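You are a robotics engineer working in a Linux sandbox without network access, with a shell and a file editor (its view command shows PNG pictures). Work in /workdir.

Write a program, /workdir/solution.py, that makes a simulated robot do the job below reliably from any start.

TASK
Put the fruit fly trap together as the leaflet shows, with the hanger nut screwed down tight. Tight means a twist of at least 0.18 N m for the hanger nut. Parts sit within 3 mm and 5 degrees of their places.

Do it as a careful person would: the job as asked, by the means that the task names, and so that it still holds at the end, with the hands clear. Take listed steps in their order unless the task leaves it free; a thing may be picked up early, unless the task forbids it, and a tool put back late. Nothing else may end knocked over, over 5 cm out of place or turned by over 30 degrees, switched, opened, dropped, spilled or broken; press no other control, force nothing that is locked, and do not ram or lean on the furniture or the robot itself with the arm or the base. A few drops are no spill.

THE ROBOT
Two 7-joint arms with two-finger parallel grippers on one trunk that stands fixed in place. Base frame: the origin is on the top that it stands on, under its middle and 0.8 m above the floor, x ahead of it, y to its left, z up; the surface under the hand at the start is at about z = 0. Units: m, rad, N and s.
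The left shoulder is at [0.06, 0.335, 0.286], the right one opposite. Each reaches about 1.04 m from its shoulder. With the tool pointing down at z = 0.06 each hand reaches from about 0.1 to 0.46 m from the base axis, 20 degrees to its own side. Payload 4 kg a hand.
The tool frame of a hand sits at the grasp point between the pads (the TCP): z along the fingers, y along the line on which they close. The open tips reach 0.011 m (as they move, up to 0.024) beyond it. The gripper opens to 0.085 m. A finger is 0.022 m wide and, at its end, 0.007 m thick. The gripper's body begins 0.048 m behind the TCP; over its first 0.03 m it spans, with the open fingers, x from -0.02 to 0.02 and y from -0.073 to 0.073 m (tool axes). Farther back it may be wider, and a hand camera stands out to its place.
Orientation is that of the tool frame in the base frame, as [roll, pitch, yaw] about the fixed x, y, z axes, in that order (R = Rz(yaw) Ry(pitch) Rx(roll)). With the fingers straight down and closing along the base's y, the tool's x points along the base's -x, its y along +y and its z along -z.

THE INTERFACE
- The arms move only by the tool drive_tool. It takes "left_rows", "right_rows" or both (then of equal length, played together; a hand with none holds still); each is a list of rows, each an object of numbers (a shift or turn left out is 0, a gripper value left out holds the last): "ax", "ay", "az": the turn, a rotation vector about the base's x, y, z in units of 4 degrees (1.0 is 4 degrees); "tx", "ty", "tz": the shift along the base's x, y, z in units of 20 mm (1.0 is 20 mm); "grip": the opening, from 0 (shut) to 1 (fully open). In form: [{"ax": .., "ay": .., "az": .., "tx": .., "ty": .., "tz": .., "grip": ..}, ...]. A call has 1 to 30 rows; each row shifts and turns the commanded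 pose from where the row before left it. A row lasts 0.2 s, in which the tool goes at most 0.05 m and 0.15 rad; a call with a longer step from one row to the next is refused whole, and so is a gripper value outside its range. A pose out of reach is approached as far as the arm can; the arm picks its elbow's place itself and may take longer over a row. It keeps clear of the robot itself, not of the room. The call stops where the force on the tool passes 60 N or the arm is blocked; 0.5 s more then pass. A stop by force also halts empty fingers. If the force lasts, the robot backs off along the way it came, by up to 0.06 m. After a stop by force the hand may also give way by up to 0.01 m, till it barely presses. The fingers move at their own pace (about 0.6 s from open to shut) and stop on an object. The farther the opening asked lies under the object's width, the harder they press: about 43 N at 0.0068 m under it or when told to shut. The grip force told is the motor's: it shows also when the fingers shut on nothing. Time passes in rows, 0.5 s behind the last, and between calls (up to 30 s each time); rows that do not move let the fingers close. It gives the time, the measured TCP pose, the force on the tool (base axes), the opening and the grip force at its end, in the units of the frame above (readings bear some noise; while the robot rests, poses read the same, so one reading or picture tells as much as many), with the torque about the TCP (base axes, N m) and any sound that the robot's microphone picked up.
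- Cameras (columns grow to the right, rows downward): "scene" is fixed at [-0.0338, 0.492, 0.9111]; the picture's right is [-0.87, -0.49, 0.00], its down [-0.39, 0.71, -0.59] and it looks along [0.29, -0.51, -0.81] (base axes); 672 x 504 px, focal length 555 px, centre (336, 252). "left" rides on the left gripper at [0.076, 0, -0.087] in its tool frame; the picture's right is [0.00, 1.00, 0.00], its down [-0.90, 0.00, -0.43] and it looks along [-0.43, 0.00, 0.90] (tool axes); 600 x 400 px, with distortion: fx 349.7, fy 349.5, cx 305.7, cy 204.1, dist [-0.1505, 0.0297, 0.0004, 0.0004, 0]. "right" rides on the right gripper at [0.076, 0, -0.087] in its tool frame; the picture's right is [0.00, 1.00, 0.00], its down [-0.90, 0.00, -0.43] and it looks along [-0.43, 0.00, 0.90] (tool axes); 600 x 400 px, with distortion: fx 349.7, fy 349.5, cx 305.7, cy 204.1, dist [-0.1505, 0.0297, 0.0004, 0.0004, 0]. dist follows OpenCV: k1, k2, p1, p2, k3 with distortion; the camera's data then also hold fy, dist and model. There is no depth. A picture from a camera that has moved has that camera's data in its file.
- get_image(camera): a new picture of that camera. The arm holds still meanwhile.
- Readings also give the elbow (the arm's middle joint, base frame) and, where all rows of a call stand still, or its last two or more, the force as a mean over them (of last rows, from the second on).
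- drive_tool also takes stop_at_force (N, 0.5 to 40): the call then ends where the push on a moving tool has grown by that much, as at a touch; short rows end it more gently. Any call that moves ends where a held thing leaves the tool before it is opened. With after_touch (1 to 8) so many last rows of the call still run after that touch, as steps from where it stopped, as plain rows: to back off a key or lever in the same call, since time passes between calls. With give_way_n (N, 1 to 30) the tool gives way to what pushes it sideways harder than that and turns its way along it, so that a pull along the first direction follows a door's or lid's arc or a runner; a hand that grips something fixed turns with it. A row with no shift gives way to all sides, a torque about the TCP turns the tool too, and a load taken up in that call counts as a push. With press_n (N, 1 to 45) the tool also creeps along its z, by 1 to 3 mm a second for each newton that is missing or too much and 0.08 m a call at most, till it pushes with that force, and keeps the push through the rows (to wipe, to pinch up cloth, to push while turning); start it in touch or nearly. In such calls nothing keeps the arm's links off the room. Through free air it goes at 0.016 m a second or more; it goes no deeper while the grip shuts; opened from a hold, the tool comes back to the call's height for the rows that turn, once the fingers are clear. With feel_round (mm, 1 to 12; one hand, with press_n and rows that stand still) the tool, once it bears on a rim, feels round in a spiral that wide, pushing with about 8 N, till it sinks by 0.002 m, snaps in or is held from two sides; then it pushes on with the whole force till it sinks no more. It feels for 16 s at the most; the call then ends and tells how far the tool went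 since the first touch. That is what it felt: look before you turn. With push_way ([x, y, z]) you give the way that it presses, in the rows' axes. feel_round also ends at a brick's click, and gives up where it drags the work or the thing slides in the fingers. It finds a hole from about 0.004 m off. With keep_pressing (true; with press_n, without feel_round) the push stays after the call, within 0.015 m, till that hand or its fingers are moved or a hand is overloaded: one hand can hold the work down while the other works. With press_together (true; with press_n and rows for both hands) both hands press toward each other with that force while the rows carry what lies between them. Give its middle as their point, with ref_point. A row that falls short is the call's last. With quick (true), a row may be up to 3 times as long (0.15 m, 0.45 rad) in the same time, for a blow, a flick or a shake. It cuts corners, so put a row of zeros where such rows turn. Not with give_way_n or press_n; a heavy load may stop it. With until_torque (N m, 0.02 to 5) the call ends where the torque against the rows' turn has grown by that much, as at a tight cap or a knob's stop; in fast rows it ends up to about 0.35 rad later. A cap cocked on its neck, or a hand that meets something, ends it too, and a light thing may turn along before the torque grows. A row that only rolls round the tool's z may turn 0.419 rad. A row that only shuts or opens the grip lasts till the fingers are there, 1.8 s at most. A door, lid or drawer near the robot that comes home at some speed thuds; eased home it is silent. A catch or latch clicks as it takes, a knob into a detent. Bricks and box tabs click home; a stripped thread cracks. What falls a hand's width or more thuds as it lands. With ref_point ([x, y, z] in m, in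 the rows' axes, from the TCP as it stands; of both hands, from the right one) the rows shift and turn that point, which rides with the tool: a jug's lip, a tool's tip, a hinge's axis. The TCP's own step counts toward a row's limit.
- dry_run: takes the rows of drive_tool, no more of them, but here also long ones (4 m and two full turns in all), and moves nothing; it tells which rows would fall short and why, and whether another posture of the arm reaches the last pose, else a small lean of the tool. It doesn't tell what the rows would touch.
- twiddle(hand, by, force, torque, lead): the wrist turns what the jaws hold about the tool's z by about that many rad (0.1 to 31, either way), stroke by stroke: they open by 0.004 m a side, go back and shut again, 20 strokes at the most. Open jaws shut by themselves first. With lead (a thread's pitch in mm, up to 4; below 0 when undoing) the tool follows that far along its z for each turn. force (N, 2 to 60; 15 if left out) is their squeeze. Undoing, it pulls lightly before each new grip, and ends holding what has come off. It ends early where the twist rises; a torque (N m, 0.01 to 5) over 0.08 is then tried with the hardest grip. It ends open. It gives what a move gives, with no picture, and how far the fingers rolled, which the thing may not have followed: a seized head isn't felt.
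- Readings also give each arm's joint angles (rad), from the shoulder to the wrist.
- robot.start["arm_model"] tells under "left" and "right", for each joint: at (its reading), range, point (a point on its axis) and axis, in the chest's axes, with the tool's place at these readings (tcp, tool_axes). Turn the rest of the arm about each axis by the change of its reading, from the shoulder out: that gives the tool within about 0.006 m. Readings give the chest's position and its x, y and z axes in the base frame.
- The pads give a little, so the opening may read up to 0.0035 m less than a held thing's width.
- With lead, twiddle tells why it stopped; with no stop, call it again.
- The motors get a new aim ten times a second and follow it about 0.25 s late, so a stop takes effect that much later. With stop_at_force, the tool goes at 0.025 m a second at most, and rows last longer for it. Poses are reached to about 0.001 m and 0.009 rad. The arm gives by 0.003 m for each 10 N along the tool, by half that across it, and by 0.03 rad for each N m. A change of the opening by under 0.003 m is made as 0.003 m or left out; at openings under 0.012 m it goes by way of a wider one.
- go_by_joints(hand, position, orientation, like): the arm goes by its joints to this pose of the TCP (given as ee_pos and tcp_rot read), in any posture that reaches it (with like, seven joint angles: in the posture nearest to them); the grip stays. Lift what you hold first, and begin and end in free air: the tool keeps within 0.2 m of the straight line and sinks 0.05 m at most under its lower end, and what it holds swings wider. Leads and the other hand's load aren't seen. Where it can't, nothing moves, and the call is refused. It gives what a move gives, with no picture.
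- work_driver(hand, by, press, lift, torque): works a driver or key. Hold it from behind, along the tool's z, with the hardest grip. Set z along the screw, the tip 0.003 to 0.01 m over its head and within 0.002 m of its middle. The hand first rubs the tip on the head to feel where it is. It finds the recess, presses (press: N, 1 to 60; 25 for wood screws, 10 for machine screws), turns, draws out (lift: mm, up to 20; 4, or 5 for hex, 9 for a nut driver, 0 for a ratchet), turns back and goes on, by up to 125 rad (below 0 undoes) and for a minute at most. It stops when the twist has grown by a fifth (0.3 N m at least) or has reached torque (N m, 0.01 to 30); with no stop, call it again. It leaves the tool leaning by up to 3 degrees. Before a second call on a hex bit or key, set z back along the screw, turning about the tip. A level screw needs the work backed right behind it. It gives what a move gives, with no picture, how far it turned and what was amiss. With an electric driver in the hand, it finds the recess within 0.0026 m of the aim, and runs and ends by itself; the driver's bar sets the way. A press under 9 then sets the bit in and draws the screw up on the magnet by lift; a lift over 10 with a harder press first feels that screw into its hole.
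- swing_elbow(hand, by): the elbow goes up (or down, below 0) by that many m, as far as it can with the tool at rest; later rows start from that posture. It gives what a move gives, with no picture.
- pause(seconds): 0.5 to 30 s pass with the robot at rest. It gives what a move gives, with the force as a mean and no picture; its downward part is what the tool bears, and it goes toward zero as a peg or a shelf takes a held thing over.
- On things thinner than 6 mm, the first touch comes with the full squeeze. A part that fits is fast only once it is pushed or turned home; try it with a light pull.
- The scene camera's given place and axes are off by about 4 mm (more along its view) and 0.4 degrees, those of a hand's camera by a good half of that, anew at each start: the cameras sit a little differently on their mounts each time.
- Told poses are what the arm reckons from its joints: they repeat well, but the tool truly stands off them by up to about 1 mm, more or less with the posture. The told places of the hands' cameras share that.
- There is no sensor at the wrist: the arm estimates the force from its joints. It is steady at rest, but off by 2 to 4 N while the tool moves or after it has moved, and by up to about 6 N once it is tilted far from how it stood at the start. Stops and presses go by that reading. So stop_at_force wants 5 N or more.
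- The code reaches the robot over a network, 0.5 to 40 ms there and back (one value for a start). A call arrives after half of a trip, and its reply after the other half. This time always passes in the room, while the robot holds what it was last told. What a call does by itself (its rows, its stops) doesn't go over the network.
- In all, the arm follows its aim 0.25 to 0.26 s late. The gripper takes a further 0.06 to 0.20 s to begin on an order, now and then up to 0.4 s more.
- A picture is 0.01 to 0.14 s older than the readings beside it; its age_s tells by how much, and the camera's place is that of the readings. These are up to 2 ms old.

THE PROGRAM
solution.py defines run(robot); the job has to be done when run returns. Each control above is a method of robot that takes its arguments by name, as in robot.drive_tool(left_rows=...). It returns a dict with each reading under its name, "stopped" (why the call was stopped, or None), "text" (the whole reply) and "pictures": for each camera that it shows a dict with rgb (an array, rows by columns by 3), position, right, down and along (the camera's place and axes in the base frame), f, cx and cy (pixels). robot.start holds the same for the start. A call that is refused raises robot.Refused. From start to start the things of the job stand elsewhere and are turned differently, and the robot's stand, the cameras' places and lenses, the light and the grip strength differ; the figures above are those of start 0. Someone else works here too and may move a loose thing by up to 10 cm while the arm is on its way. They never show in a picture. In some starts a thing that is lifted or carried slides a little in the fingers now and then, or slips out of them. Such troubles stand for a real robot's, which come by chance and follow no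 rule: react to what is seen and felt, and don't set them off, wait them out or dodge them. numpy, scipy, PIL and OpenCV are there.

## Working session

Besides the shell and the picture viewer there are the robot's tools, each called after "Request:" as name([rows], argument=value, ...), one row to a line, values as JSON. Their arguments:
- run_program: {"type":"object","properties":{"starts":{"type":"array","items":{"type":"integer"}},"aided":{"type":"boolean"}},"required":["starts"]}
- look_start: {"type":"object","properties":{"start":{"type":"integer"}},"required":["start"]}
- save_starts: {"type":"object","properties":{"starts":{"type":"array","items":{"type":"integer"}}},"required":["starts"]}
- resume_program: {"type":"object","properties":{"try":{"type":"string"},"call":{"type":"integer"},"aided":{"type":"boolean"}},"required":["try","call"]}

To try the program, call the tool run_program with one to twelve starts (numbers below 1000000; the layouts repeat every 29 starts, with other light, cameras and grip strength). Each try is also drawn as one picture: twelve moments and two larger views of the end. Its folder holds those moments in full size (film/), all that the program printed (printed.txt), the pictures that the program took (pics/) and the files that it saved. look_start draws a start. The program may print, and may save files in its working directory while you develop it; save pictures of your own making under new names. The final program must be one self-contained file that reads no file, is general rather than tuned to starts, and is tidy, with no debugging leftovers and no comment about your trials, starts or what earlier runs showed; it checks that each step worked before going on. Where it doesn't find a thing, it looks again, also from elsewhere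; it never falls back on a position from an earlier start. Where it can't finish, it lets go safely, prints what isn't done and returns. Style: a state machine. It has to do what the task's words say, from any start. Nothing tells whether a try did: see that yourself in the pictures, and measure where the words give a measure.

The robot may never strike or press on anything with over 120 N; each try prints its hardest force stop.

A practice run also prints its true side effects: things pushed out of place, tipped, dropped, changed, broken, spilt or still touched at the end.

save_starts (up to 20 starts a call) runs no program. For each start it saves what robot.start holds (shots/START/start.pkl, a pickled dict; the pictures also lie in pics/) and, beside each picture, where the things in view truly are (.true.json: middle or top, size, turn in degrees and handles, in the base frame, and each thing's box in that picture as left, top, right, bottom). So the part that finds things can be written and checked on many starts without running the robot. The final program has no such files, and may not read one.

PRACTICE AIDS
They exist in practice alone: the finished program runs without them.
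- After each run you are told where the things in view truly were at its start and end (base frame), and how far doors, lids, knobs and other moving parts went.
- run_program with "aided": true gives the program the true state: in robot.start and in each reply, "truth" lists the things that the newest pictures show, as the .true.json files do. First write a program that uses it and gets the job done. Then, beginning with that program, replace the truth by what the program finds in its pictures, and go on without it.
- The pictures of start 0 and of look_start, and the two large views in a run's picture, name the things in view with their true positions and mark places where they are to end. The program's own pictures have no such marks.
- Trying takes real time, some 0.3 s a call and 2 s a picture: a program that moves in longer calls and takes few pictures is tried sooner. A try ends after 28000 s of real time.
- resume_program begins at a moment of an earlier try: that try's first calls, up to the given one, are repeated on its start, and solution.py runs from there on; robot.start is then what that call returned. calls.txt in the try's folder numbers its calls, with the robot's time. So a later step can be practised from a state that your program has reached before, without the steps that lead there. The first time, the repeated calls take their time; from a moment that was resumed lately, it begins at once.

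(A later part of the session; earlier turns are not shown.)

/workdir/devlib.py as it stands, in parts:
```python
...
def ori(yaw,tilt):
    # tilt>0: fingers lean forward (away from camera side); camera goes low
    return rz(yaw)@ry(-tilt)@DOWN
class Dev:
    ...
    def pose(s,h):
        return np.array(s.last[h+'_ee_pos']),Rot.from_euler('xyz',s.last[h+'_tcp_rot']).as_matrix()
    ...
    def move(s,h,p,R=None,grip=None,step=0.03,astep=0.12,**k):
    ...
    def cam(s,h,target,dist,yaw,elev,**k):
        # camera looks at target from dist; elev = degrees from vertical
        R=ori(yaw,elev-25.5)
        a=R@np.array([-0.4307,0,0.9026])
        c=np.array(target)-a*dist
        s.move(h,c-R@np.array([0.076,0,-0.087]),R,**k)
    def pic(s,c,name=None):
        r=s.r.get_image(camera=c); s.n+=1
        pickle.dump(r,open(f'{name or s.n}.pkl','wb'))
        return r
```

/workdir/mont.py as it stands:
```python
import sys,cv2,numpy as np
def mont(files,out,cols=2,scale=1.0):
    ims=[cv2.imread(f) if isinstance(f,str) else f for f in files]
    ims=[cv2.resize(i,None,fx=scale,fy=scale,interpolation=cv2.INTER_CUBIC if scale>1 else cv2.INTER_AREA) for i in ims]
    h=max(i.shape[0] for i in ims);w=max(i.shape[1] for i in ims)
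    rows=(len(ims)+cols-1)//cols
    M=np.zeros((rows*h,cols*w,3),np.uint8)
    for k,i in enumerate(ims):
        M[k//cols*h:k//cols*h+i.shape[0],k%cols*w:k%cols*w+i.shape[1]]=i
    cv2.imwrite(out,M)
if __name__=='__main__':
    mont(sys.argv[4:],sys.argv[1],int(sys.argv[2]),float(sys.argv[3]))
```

Request:
run_program(starts=[14], aided=true)

```text
start 14: the program ran to its end; ended at 14 s after 13 calls; force stops 0; side effects: none; picture: runs/004_start14/film.png
truly, at the start (base frame, m): strainer disc middle [0.285, -0.195, 0.027], turned -90.0 degrees; lure holder middle [0.33, -0.288, 0.025], turned -90.0 degrees; lure ring middle [0.158, -0.268, 0.015], turned -90.0 degrees; trap sleeve middle [0.285, 0.183, 0.049], turned -90.0 degrees; entry plate middle [0.278, -0.082, 0.031], turned -73.0 degrees; rain shield middle [0.295, 0.318, 0.033], turned -90.0 degrees; hanger nut middle [0.267, 0.423, 0.029], turned 133.0 degrees; pouch top middle [0.519, -0.057, 0.127]; trap leaflet middle [0.483, 0.274, 0.167], turned -91.0 degrees; mycorrhizae pouch middle [0.459, -0.022, 0.054], turned -121.0 degrees; sack top middle [0.704, -0.195, 0.332]; worm castings sack middle [0.643, -0.171, 0.106], turned -125.0 degrees; measuring spoon middle [0.51, 0.106, 0.004], turned -25.0 degrees; trap leaflet stand middle [0.478, 0.275, 0.017], turned -90.0 degrees; trap base middle [0.285, 0.055, 0.094], turned -90.0 degrees; trap work board middle [0.285, 0.055, 0.008], turned -90.0 degrees
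truly, at the end (base frame, m): strainer disc middle [0.285, -0.195, 0.027], turned -90.0 degrees; lure holder middle [0.33, -0.288, 0.025], turned -90.0 degrees; lure ring middle [0.158, -0.268, 0.015], turned -90.0 degrees; trap sleeve middle [0.285, 0.183, 0.049], turned -90.0 degrees; entry plate middle [0.278, -0.082, 0.031], turned -73.0 degrees; rain shield middle [0.295, 0.318, 0.033], turned -90.0 degrees; hanger nut middle [0.267, 0.423, 0.029], turned 133.0 degrees; pouch top middle [0.519, -0.057, 0.127]; mycorrhizae pouch middle [0.459, -0.022, 0.054], turned -121.0 degrees; sack top middle [0.704, -0.195, 0.332]; worm castings sack middle [0.643, -0.171, 0.106], turned -125.0 degrees; trap leaflet middle [0.483, 0.274, 0.167], turned -91.0 degrees; trap base middle [0.285, 0.055, 0.094], turned -90.0 degrees; potting scoop middle [0.335, -0.42, 0.021], turned -28.0 degrees; trap leaflet stand middle [0.478, 0.275, 0.017], turned -90.0 degrees; trap work board middle [0.285, 0.055, 0.008], turned -90.0 degrees
left at [0.2995 0.2002 0.3609] err mm [-0.5  0.2  0.9] deg 0.26 F [0.4, 1.7, -0.5] open 0.0852 0.1 j [-0.178, -0.103, -0.585, 1.765, -0.058, 1.459, 2.744]
t: 1.8
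left_ee_pos: [0.2995, 0.2002, 0.3609]
left_tcp_rot: [-3.14, 0.004, -3.14]
left_contact_force: [0.4, 1.7, -0.5]
left_torque: [-0.09, 0.02, 0.06]
left_opening: 0.0852
left_finger_force: 0.1
left_joint angles: [-0.178, -0.103, -0.585, 1.765, -0.058, 1.459, 2.744]
left_elbow: [0.0131, 0.3278, 0.7041]
right_ee_pos: [0.4276, -0.1683, 0.2871]
right_tcp_rot: [3.14, 0.0, 3.14]
right_contact_force: [0.0, 0.0, 0.0]
right_torque: [0.0, 0.01, 0.0]
right_opening: 0.0852
right_finger_force: 0.0
right_joint angles: [-0.178, 0.347, -0.806, 1.618, 0.257, 1.286, 2.468]
right_elbow: [0.1948, -0.3621, 0.6829]
left joints allow a turn about the tool's z of: [0.349, -6.283]
chest position: [-0.0001, -0.0, 0.2856]
chest axes: [[1.0, 0.0, 0.0], [0.0, 1.0, 0.0], [0.0, 0.0, 1.0]]
dict_keys(['stopped', 'text', 't', 'left_ee_pos', 'left_tcp_rot', 'left_contact_force', 'left_torque', 'left_opening', 'left_finger_force', 'left_joint angles', 'left_elbow', 'right_ee_pos', 'right_tcp_rot', 'right_contact_force', 'right_torque', 'right_opening', 'right_finger_force', 'right_joint angles', 'right_elbow', "left joints allow a turn about the tool's z of", 'chest position', 'chest axes', 'truth', 'pictures']) dict_keys([])
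left at [0.3244 0.2742 0.3202] err mm [ 0.1  0.2 -0.6] deg 0.44 F [-0.3, 0.7, -2.3] open 0.0852 0.0 j [-0.021, -0.443, -0.234, 2.234, 0.002, 0.859, 2.927]
taken dict_keys(['stopped', 'text', 'taken', 'truth', 'pictures'])
left at [0.4667 0.1706 0.2976] err mm [0.2 0.6 0.3] deg 0.27 F [0.3, 1.0, -1.9] open 0.0852 0.1 j [0.009, 0.075, -0.572, 1.958, 0.457, 0.74, 2.285]
left at [0.4178 0.1692 0.2273] err mm [ 1.3 -0.8 -0. ] deg 0.27 F [0.1, 0.6, -2.0] open 0.0852 0.0 j [0.115, 0.094, -0.571, 2.21, 0.71, 0.56, 1.909]
left at [0.4663 0.3702 0.2974] err mm [-0.2  0.2  0.1] deg 0.37 F [0.1, 0.9, -2.5] open 0.0852 0.0 j [1.066, -0.173, 1.089, 2.089, 0.213, 0.649, 3.058]
left at [0.4163 0.3695 0.2272] err mm [-0.2 -0.5 -0.1] deg 0.2 F [-0.6, 0.5, -2.1] open 0.0852 0.0 j [1.171, -0.258, 1.162, 2.375, 0.569, 0.419, 2.71]
left at [0.3003 0.2505 0.3604] err mm [0.3 0.5 0.4] deg 0.29 F [0.2, 2.0, 0.1] open 0.0852 0.0 j [1.246, -0.236, 0.717, 1.836, 0.159, 1.482, 2.585]
```

```bash
cd /workdir; ls -R runs/004_start14 | head -60; cat runs/004_start14/calls.txt | cut -c1-200
```

```text
runs/004_start14:
1.pkl
2.pkl
3.pkl
4.pkl
5.pkl
6.pkl
calls.txt
film
film.png
pics
printed.txt
solution.py

runs/004_start14/film:
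00_0s.png
01_0s.png
02_6s.png
03_6s.png
04_6s.png
05_11s.png
06_11s.png
07_14s.png
08_14s.png
09_14s.png
10_14s.png
11_14s.png

runs/004_start14/pics:
000_left.json
000_left.png
000_right.json
000_right.png
000_scene.json
000_scene.png
003_left.json
003_left.png
006_left.json
006_left.png
008_left.json
008_left.png
011_left.json
011_left.png
013_left.json
013_left.png
015_scene.json
015_scene.png
1 1.8 s drive_tool
2 3.3 s drive_tool
3 3.3 s get_image
4 5.8 s drive_tool
5 5.8 s get_image
6 7.7 s drive_tool
7 7.7 s get_image
8 11.2 s drive_tool
9 11.2 s get_image
10 12.4 s drive_tool
11 12.4 s get_image
12 14.5 s drive_tool
13 14.5 s get_image
```

```bash
cd /workdir; python3 - <<'E'
import cv2
from mont import mont
ims=[cv2.imread(f'runs/004_start14/pics/{n}_left.png')[::-1,::-1].copy() for n in ('011','006','013','008')]
mont(ims,'v/a.png',2,1.5)
mont([cv2.imread(f'runs/004_start14/pics/003_left.png')[::-1,::-1].copy()],'v/b.png',1,2)
E
```

```text
(no output)
```

View /workdir/v/a.png

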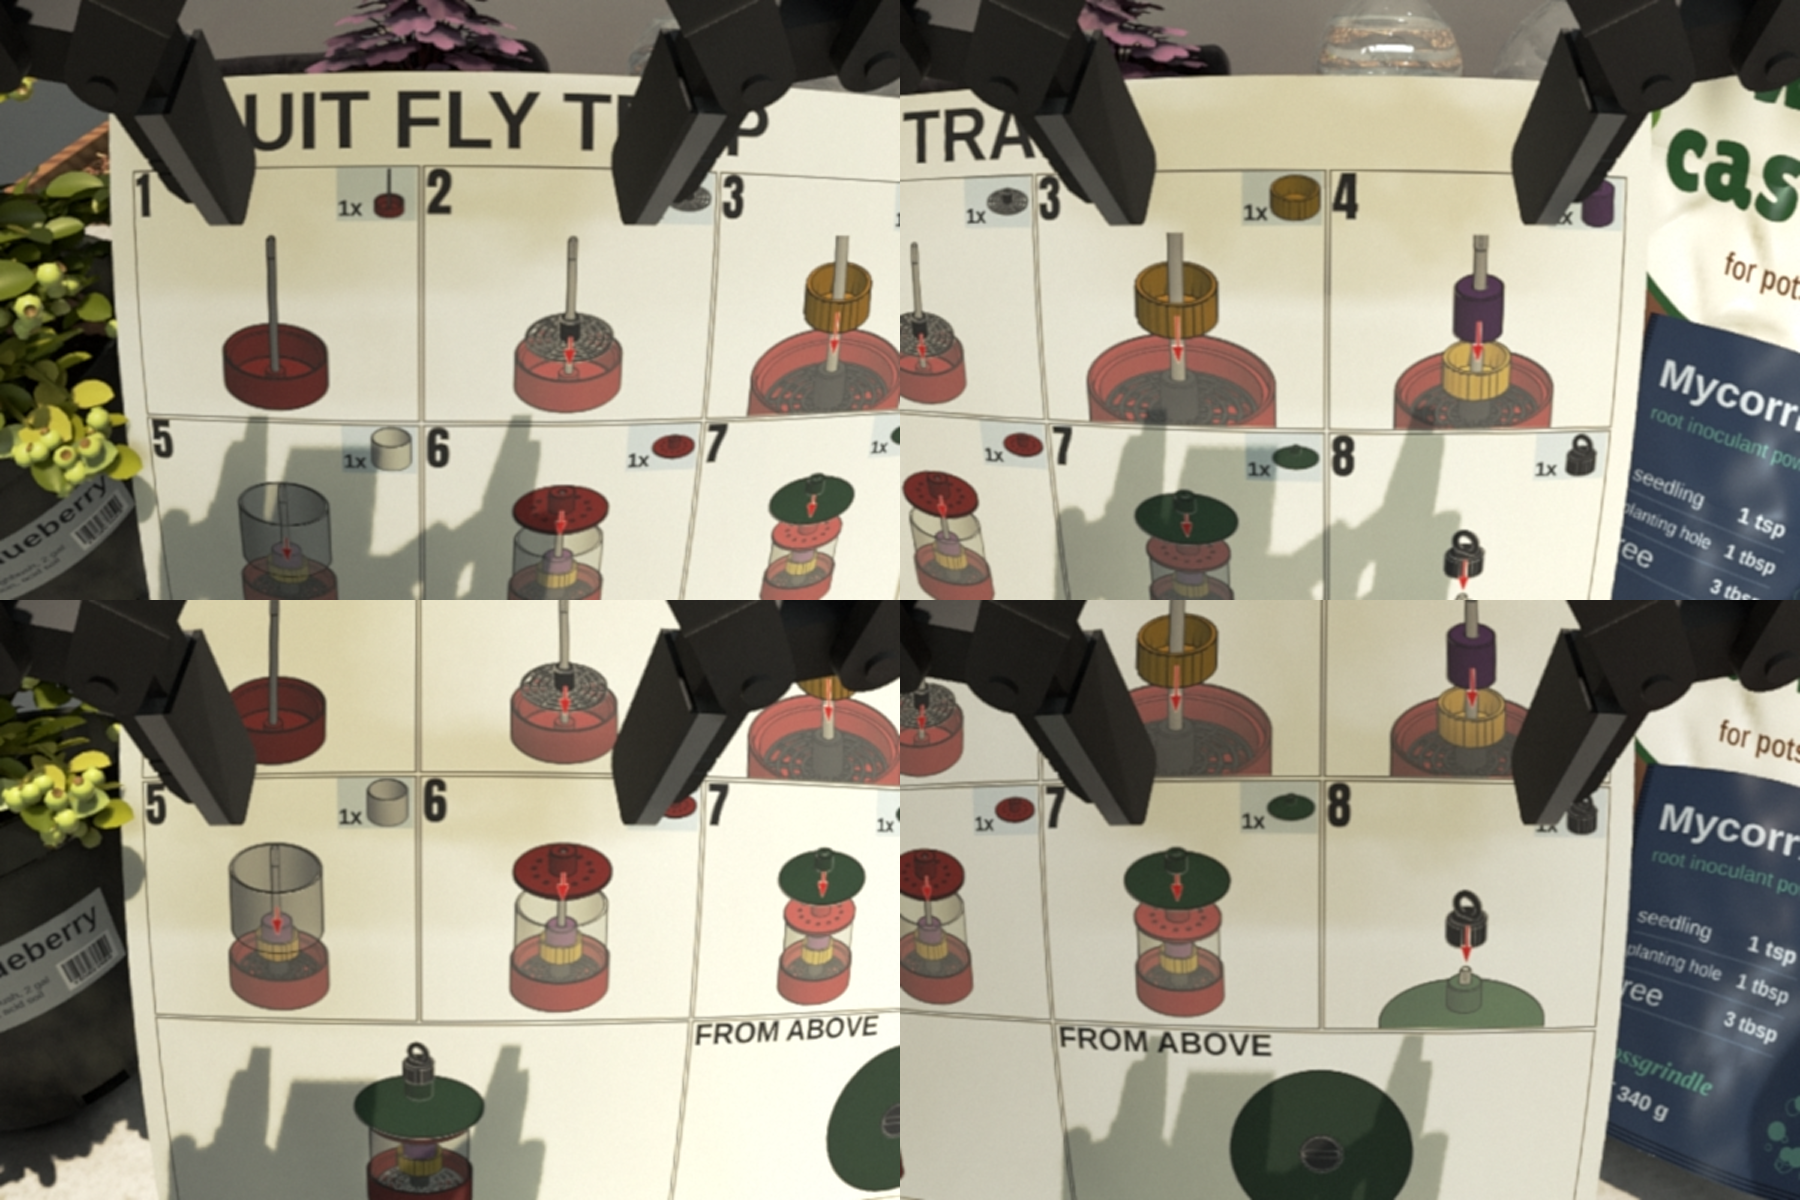

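View /workdir/v/b.png

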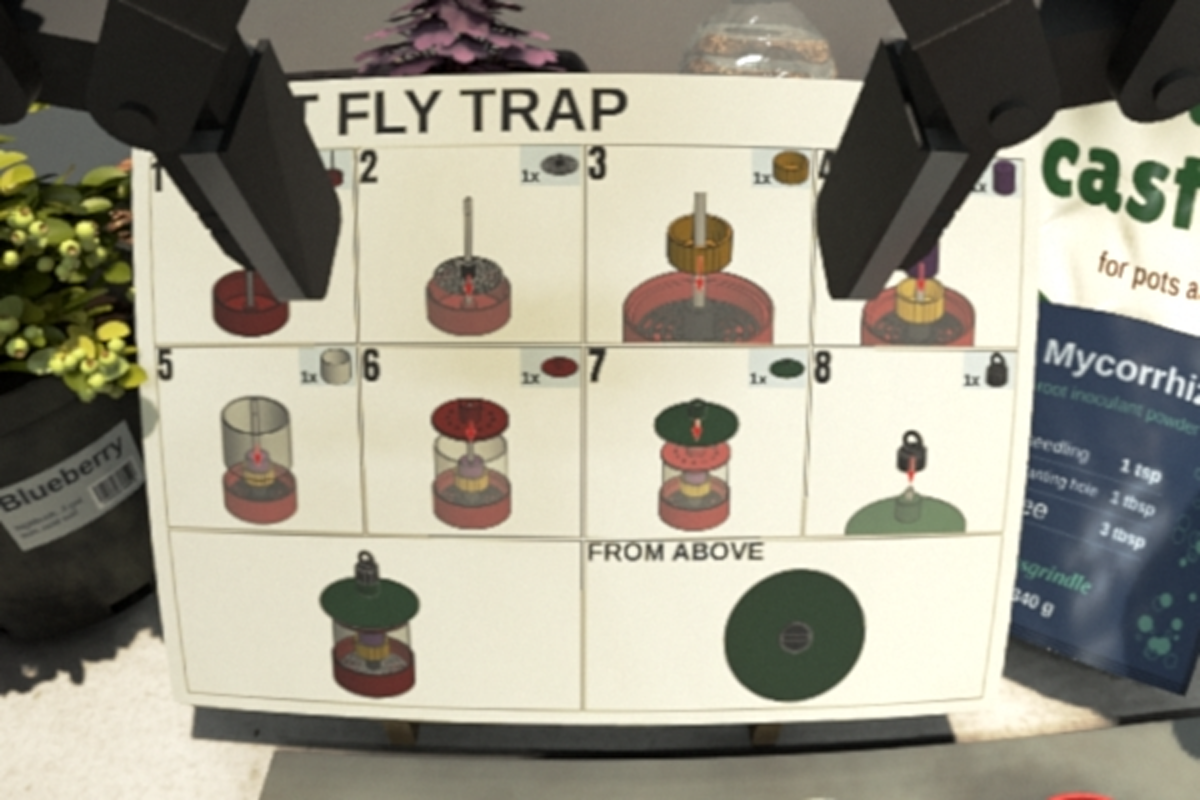

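```bash
cd /workdir; cat > solution.py <<'E'
import sys; sys.path.insert(0,'/workdir')
from devlib import *
def run(robot):
    d=Dev(robot)
    T={t['name']:np.array(t['centre']) for t in robot.start['truth']}
    d.move('left',[0.30,0.33,0.33])
    d.move('right',[0.30,-0.2,0.33])
    for h,names in (('right',['lure ring','lure holder','strainer disc','entry plate']),('left',['hanger nut','rain shield','trap sleeve'])):
        for n in names:
            p=T[n].copy(); k=n.split()[1]
            d.cam(h,p+[0,0,0.01],0.17,0,15); d.pic(h,k+'_a')
            if n!='lure ring':
                d.cam(h,p+[0,0,0.0],0.19,0,60); d.pic(h,k+'_b')
                q,R=d.pose(h); d.move(h,q+[0,0,0.05])
        q,R=d.pose(h); d.move(h,q+[0,0,0.1])
        if h=='right': d.move('right',[0.30,-0.25,0.33],ori(0,0))
    d.move('left',[0.25,0.15,0.27],ori(0,0))
    p=T['trap base']
    d.cam('left',[p[0],p[1],0.172],0.15,0,30); d.pic('left','rod_a')
    d.cam('left',[p[0],p[1],0.172],0.15,0,70); d.pic('left','rod_b')
    q,R=d.pose('left'); d.move('left',q+[-0.05,0,0.0])
    d.cam('left',[p[0],p[1],0.04],0.24,0,35); d.pic('left','base_a')
    q,R=d.pose('left'); d.move('left',q+[0,0,0.1])
E
```

```text
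(no output)
```

Request:
run_program(starts=[14], aided=true)

```text
start 14: the program ran to its end; ended at 45 s after 46 calls; force stops 0; side effects: none; picture: runs/005_start14/film.png
truly, at the start (base frame, m): strainer disc middle [0.285, -0.195, 0.027], turned -90.0 degrees; lure holder middle [0.33, -0.288, 0.025], turned -90.0 degrees; lure ring middle [0.158, -0.268, 0.015], turned -90.0 degrees; trap sleeve middle [0.285, 0.183, 0.049], turned -90.0 degrees; entry plate middle [0.278, -0.082, 0.031], turned -73.0 degrees; rain shield middle [0.295, 0.318, 0.033], turned -90.0 degrees; hanger nut middle [0.267, 0.423, 0.029], turned 133.0 degrees; pouch top middle [0.519, -0.057, 0.127]; trap leaflet middle [0.483, 0.274, 0.167], turned -91.0 degrees; mycorrhizae pouch middle [0.459, -0.022, 0.054], turned -121.0 degrees; sack top middle [0.704, -0.195, 0.332]; worm castings sack middle [0.643, -0.171, 0.106], turned -125.0 degrees; measuring spoon middle [0.51, 0.106, 0.004], turned -25.0 degrees; trap leaflet stand middle [0.478, 0.275, 0.017], turned -90.0 degrees; trap base middle [0.285, 0.055, 0.094], turned -90.0 degrees; trap work board middle [0.285, 0.055, 0.008], turned -90.0 degrees
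truly, at the end (base frame, m): strainer disc middle [0.285, -0.195, 0.027], turned -90.0 degrees; lure holder middle [0.33, -0.288, 0.025], turned -90.0 degrees; lure ring middle [0.158, -0.268, 0.015], turned -90.0 degrees; trap sleeve middle [0.285, 0.183, 0.049], turned -90.0 degrees; entry plate middle [0.278, -0.082, 0.031], turned -73.0 degrees; rain shield middle [0.295, 0.318, 0.033], turned -90.0 degrees; hanger nut middle [0.267, 0.423, 0.029], turned 133.0 degrees; trap base middle [0.285, 0.055, 0.094], turned -90.0 degrees; trap work board middle [0.285, 0.055, 0.008], turned -90.0 degrees; pouch top middle [0.519, -0.057, 0.127]; mycorrhizae pouch middle [0.459, -0.022, 0.054], turned -121.0 degrees; potting scoop middle [0.335, -0.42, 0.021], turned -28.0 degrees; trap leaflet middle [0.483, 0.274, 0.167], turned -91.0 degrees; measuring spoon middle [0.51, 0.106, 0.004], turned -25.0 degrees; sack top middle [0.704, -0.195, 0.332]; trap leaflet stand middle [0.478, 0.275, 0.017], turned -90.0 degrees
] open 0.0852 0.1 j [1.295, -0.234, 0.777, 1.927, 0.164, 1.382, 2.578]
left at [0.2815 0.4228 0.1036] err mm [-0.3 -0.2 -0.2] deg 0.32 F [0.4, 1.0, 0.0] open 0.0852 0.1 j [1.927, -0.625, 1.976, 2.316, 0.752, 0.927, 2.635]
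left at [0.2649 0.4232 0.102 ] err mm [50.6  0.2  6.7] deg 33.41 F [0.2, 0.7, -0.2] open 0.0852 0.1 j [1.674, -0.485, 1.874, 2.527, 0.857, 0.621, 2.63]
left at [0.2646 0.4232 0.1522] err mm [-0.3  0.   0.2] deg 0.0 F [-0.5, 0.0, -1.6] open 0.0852 0.0 j [1.375, -0.459, 1.484, 2.438, 0.637, 0.834, 2.784]
left at [0.3098 0.318  0.1073] err mm [-0.   0.  -0.5] deg 0.52 F [0.2, -0.9, -1.5] open 0.0852 0.1 j [2.313, -0.627, 1.995, 2.272, 0.67, 0.913, 2.354]
left at [0.2903 0.3183 0.1048] err mm [48.   0.3  5.5] deg 32.21 F [0.8, 0.9, -0.8] open 0.0852 0.0 j [2.18, -0.421, 1.934, 2.527, 0.813, 0.569, 2.218]
left at [0.2904 0.3183 0.1549] err mm [0.1 0.  0.1] deg 0.11 F [0.1, 0.5, -1.6] open 0.0852 0.0 j [1.812, -0.358, 1.513, 2.436, 0.552, 0.764, 2.438]
left at [0.2998 0.1817 0.1235] err mm [-0.  -1.3 -0.3] deg 0.21 F [-0.4, 2.2, -0.1] open 0.0852 0.1 j [2.745, -0.611, 2.0, 2.182, 0.555, 0.915, 2.037]
left at [0.2679 0.1832 0.1204] err mm [35.6  0.2  5.1] deg 23.33 F [-1.1, 1.2, -1.5] open 0.0852 0.0 j [3.053, -0.204, 2.255, 2.534, 0.749, 0.44, 1.693]
left at [0.2683 0.1824 0.1706] err mm [ 0.4 -0.8  0.2] deg 0.06 F [-0.2, 0.1, -2.0] open 0.0852 0.0 j [2.621, 0.11, 2.016, 2.436, 0.021, 0.59, 2.517]
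left at [0.2676 0.1828 0.2704] err mm [-0.7  0.4 -0.2] deg 0.11 F [0.3, 1.9, -2.3] open 0.0852 0.0 j [2.833, 0.353, 2.456, 2.194, -0.178, 1.044, 2.855]
left at [0.251  0.1498 0.2702] err mm [ 1.  -0.2  0.2] deg 0.41 F [0.6, 1.4, -0.5] open 0.0852 0.0 j [2.761, 0.164, 2.218, 2.065, -0.136, 1.185, 2.655]
left at [0.2928 0.0544 0.221 ] err mm [ 0.2 -0.6 -0.1] deg 0.32 F [-0.1, 1.3, -1.3] open 0.0852 0.2 j [3.067, -0.398, 1.888, 1.974, 0.518, 1.063, 1.728]
left at [0.2841 0.055  0.2195] err mm [24.9  0.   5. ] deg 30.0 F [0.0, 0.6, -2.2] open 0.0852 0.1 j [3.061, -0.464, 1.642, 2.091, 0.812, 1.121, 1.335]
left at [0.2789 0.0548 0.2204] err mm [44.8 -0.2  0.9] deg 0.52 F [-0.2, 1.1, -1.7] open 0.0852 0.1 j [3.056, -0.44, 1.642, 2.101, 0.792, 1.098, 1.339]
left at [0.2778 0.0546 0.2184] err mm [41.2 -0.4 55.1] deg 5.03 F [-0.4, 1.4, -1.6] open 0.0852 0.0 j [3.063, -0.442, 1.648, 2.105, 0.798, 1.093, 1.332]
left at [0.2775 0.0549 0.3193] err mm [-0.3  0.3  0.9] deg 0.17 F [-0.7, 0.3, -0.6] open 0.0852 0.0 j [2.822, -0.384, 1.344, 1.874, 0.641, 1.368, 1.517]
```

```bash
cd /workdir; head -22 runs/005_start14/printed.txt; cat > pk.py <<'E'
import pickle,cv2,numpy as np
def load(f):
    r=pickle.load(open(f,'rb')); p=list(r['pictures'].values())[0]; return p,r
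def img(f,flip=True):
    p,_=load(f); i=p['rgb'][:,:,::-1]
    return (i[::-1,::-1] if flip else i).copy()
E
python3 - <<'E'
from pk import *
from mont import mont
D='runs/005_start14/'
ims=[img(D+n+'.pkl')[80:320,140:460] for n in ('ring_a','holder_a','holder_b','disc_a','disc_b','plate_a','plate_b','nut_a','nut_b')]
mont(ims,'v/a.png',3,2)
ims=[img(D+n+'.pkl') for n in ('shield_a','shield_b','sleeve_a','sleeve_b','rod_a','base_a')]
mont(ims,'v/b.png',2,1.3)
E
```

```text
left at [0.2994 0.3306 0.3301] err mm [-0.6  0.6  0.1] deg 0.26 F [-0.3, 1.1, -0.8] open 0.0852 0.1 j [0.374, -0.185, 0.309, 1.943, 0.054, 1.374, 3.061]
right at [ 0.2995 -0.2001  0.3302] err mm [-0.5 -0.1  0.2] deg 0.23 F [2.8, -0.3, -0.6] open 0.0852 0.0 j [-0.405, -0.101, -0.791, 1.847, -0.075, 1.363, 2.77]
right at [ 0.1878 -0.2601  0.1181] err mm [15.   7.9 28.3] deg 0.73 F [2.0, 2.1, 0.5] open 0.0852 0.0 j [-0.426, 0.22, -0.899, 2.529, 0.157, 0.634, 2.529]
right at [ 0.3455 -0.2872  0.0999] err mm [0.7 0.8 0.1] deg 0.44 F [-0.1, 0.1, 0.3] open 0.0852 0.1 j [-0.396, 0.538, -0.703, 2.128, 0.407, 0.812, 2.567]
right at [ 0.3154 -0.2875  0.0963] err mm [38.1  0.5  5. ] deg 24.82 F [0.5, -1.7, -1.5] open 0.0852 0.0 j [-0.401, 0.319, -0.731, 2.529, 0.918, 0.326, 1.99]
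right at [ 0.3152 -0.2876  0.1471] err mm [-0.2 -0.1  0.8] deg 0.22 F [2.5, -0.8, -2.4] open 0.0852 0.1 j [-0.864, 0.187, -1.175, 2.435, 0.461, 0.515, 2.464]
right at [ 0.3004 -0.1939  0.1015] err mm [ 0.6  1.1 -0.3] deg 0.36 F [1.6, -0.9, 0.0] open 0.0852 0.1 j [-0.248, 0.6, -0.939, 2.171, 0.513, 0.819, 2.103]
right at [ 0.2694 -0.1955  0.0976] err mm [37.1 -0.5  4.3] deg 24.42 F [0.9, 0.1, -1.1] open 0.0852 0.0 j [0.007, 0.349, -0.864, 2.532, 1.03, 0.463, 1.36]
right at [ 0.2694 -0.1957  0.1479] err mm [ 0.  -0.2  0.3] deg 0.11 F [0.3, -1.1, -1.0] open 0.0852 0.0 j [-0.457, 0.243, -1.323, 2.436, 0.658, 0.627, 1.758]
right at [ 0.2933 -0.0815  0.1054] err mm [ 0.5  0.5 -0.4] deg 0.41 F [2.5, -0.8, 1.2] open 0.0852 0.0 j [0.014, 0.761, -1.068, 1.993, 0.63, 0.949, 1.742]
right at [ 0.2256 -0.0827  0.0978] err mm [ 0.3 -0.7  0.5] deg 0.26 F [-0.2, -2.7, -2.4] open 0.0852 0.2 j [1.337, 0.497, -0.351, 2.482, 1.326, 0.794, 0.241]
right at [ 0.2245 -0.0823  0.1476] err mm [-1.1  0.4 -0.2] deg 0.22 F [0.5, -2.7, -2.3] open 0.0852 0.1 j [1.265, 0.314, -0.415, 2.426, 1.084, 0.843, 0.559]
right at [ 0.2249 -0.0828  0.248 ] err mm [ 0.4 -0.5  0.4] deg 0.16 F [0.9, -2.7, -2.1] open 0.0852 0.0 j [1.145, 0.026, -0.464, 2.246, 0.733, 1.026, 1.093]
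right at [ 0.2997 -0.2497  0.3298] err mm [-0.3  0.3 -0.2] deg 0.24 F [2.5, -0.1, -1.0] open 0.0852 0.1 j [1.295, -0.234, 0.777, 1.927, 0.164, 1.382, 2.578]
left at [0.2815 0.4228 0.1036] err mm [-0.3 -0.2 -0.2] deg 0.32 F [0.4, 1.0, 0.0] open 0.0852 0.1 j [1.927, -0.625, 1.976, 2.316, 0.752, 0.927, 2.635]
left at [0.2649 0.4232 0.102 ] err mm [50.6  0.2  6.7] deg 33.41 F [0.2, 0.7, -0.2] open 0.0852 0.1 j [1.674, -0.485, 1.874, 2.527, 0.857, 0.621, 2.63]
left at [0.2646 0.4232 0.1522] err mm [-0.3  0.   0.2] deg 0.0 F [-0.5, 0.0, -1.6] open 0.0852 0.0 j [1.375, -0.459, 1.484, 2.438, 0.637, 0.834, 2.784]
left at [0.3098 0.318  0.1073] err mm [-0.   0.  -0.5] deg 0.52 F [0.2, -0.9, -1.5] open 0.0852 0.1 j [2.313, -0.627, 1.995, 2.272, 0.67, 0.913, 2.354]
left at [0.2903 0.3183 0.1048] err mm [48.   0.3  5.5] deg 32.21 F [0.8, 0.9, -0.8] open 0.0852 0.0 j [2.18, -0.421, 1.934, 2.527, 0.813, 0.569, 2.218]
left at [0.2904 0.3183 0.1549] err mm [0.1 0.  0.1] deg 0.11 F [0.1, 0.5, -1.6] open 0.0852 0.0 j [1.812, -0.358, 1.513, 2.436, 0.552, 0.764, 2.438]
left at [0.2998 0.1817 0.1235] err mm [-0.  -1.3 -0.3] deg 0.21 F [-0.4, 2.2, -0.1] open 0.0852 0.1 j [2.745, -0.611, 2.0, 2.182, 0.555, 0.915, 2.037]
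left at [0.2679 0.1832 0.1204] err mm [35.6  0.2  5.1] deg 23.33 F [-1.1, 1.2, -1.5] open 0.0852 0.0 j [3.053, -0.204, 2.255, 2.534, 0.749, 0.44, 1.693]
```

View /workdir/v/a.png

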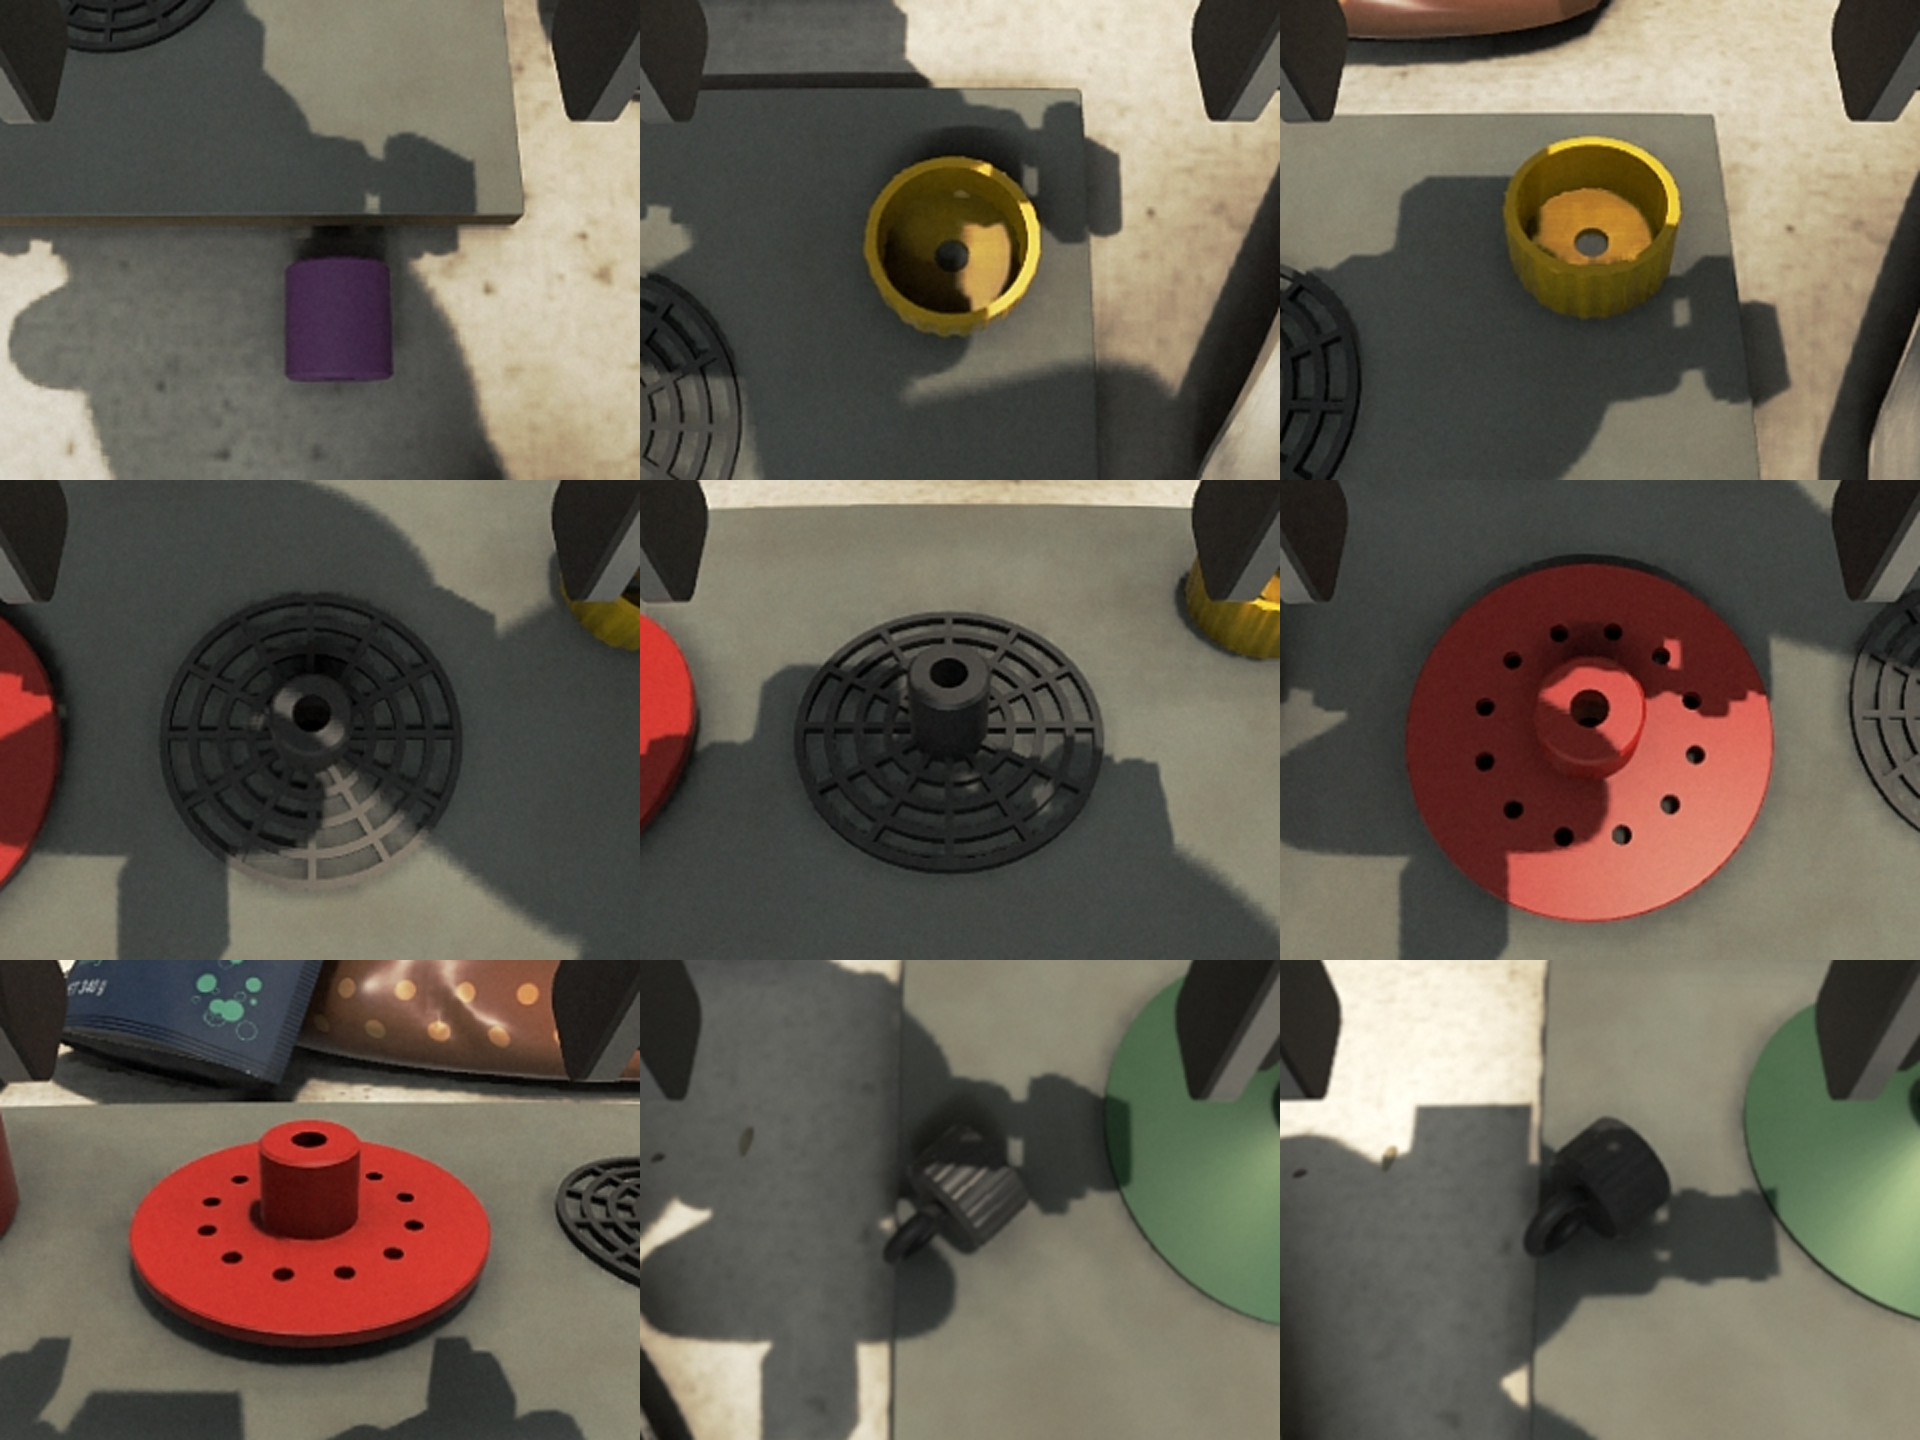

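View /workdir/v/b.png

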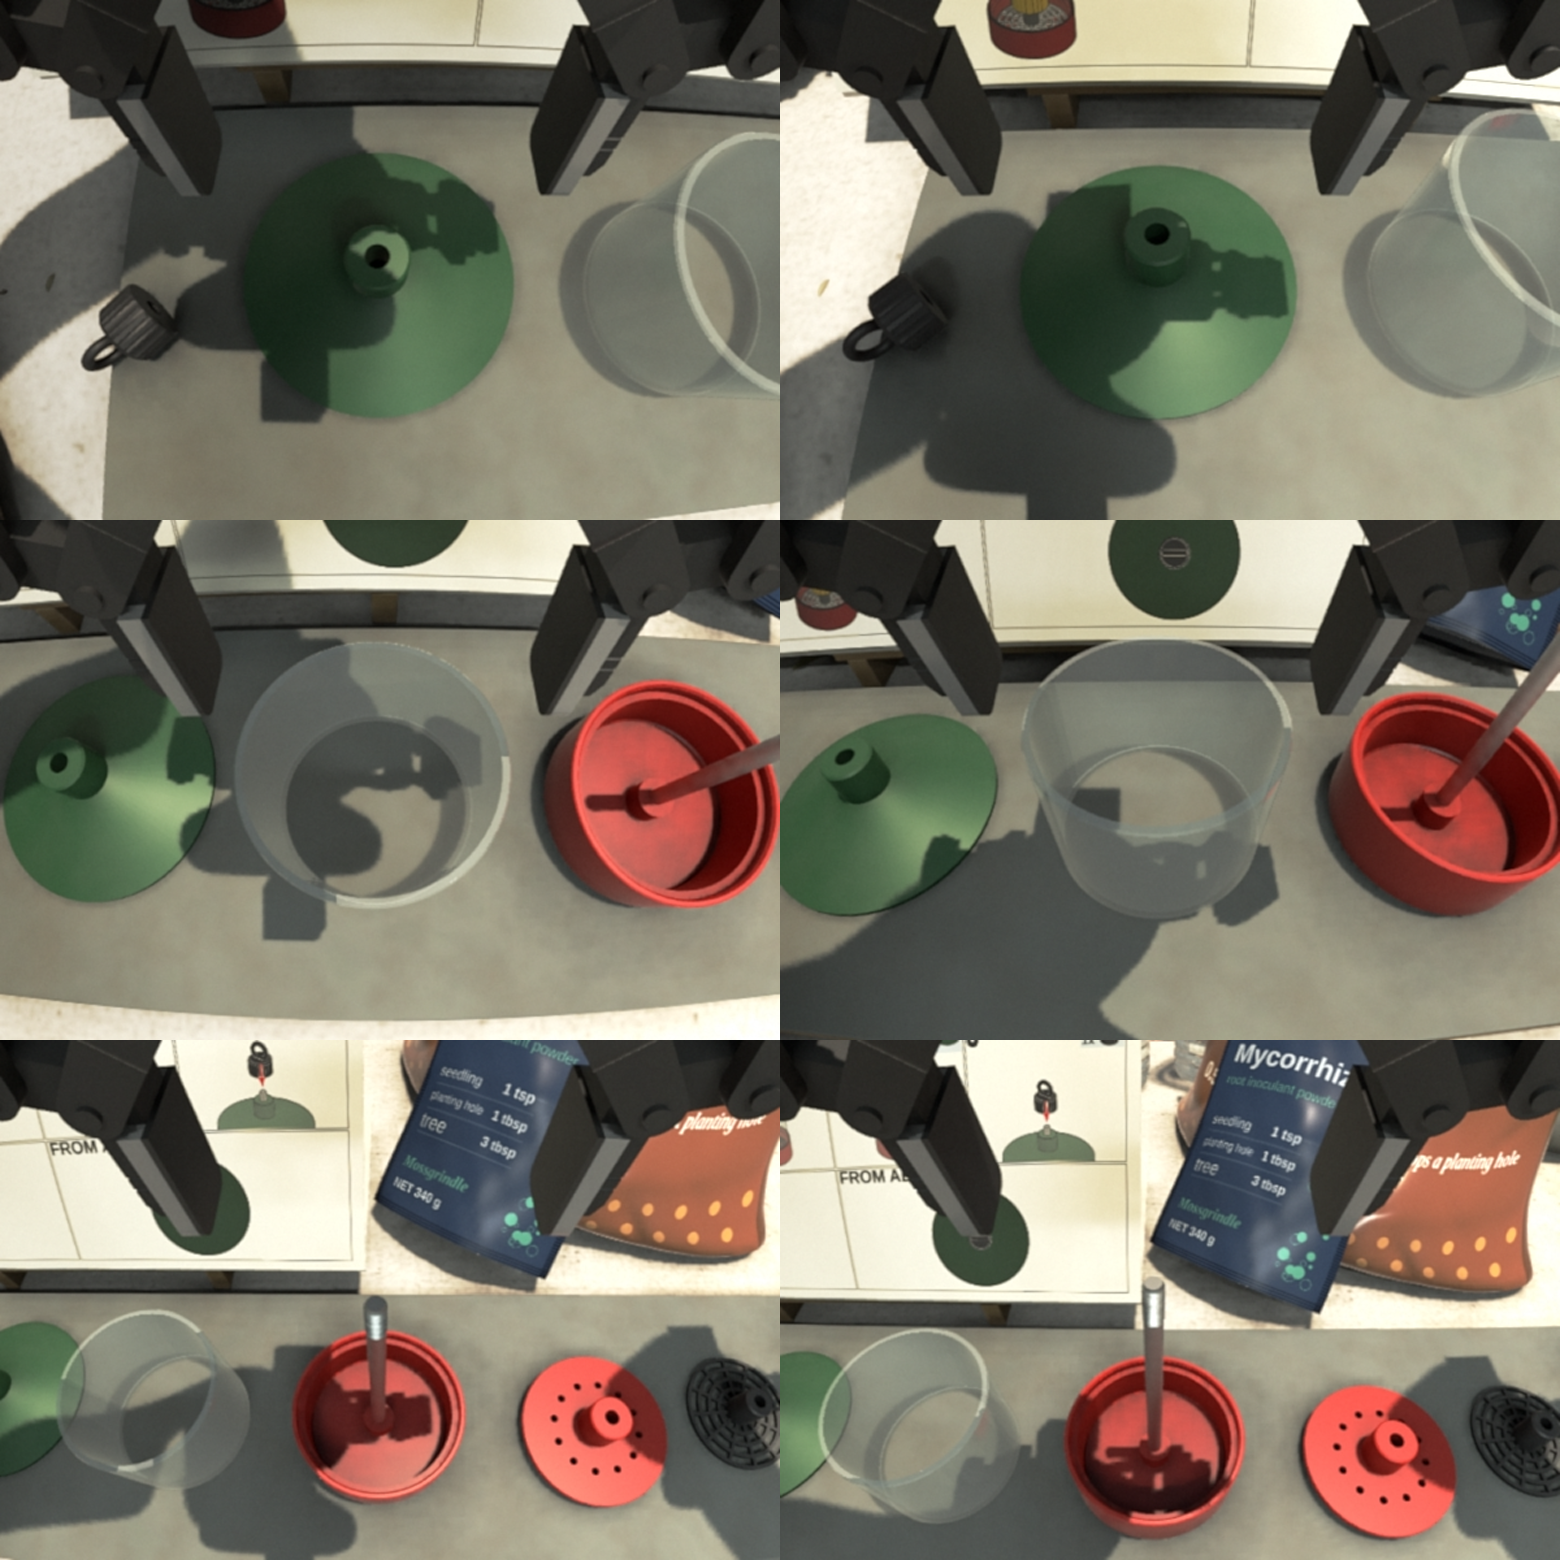

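View /workdir/runs/005_start14/film.png

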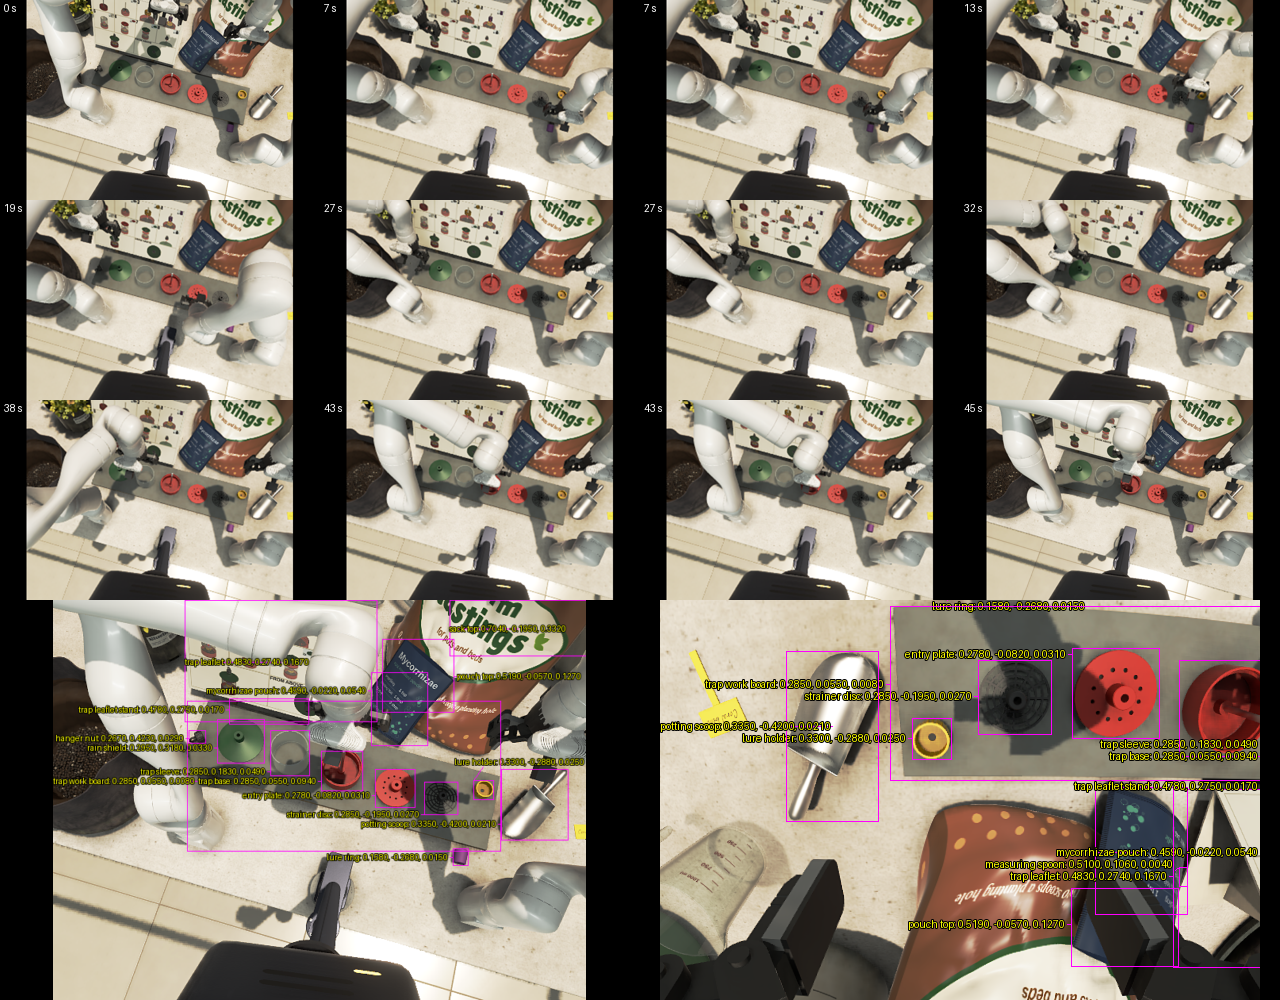

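```bash
cd /workdir; python3 -c "
import cv2; print(cv2.imread('runs/005_start14/film/05_'+[f for f in __import__('os').listdir('runs/005_start14/film') if f.startswith('05_')][0][3:]).shape)"; python3 mont.py v/a.png 2 1.2 shots/13/pics/000_scene.png shots/15/pics/000_scene.png shots/18/pics/000_scene.png shots/8/pics/000_scene.png
```

```text
(400, 640, 3)
```

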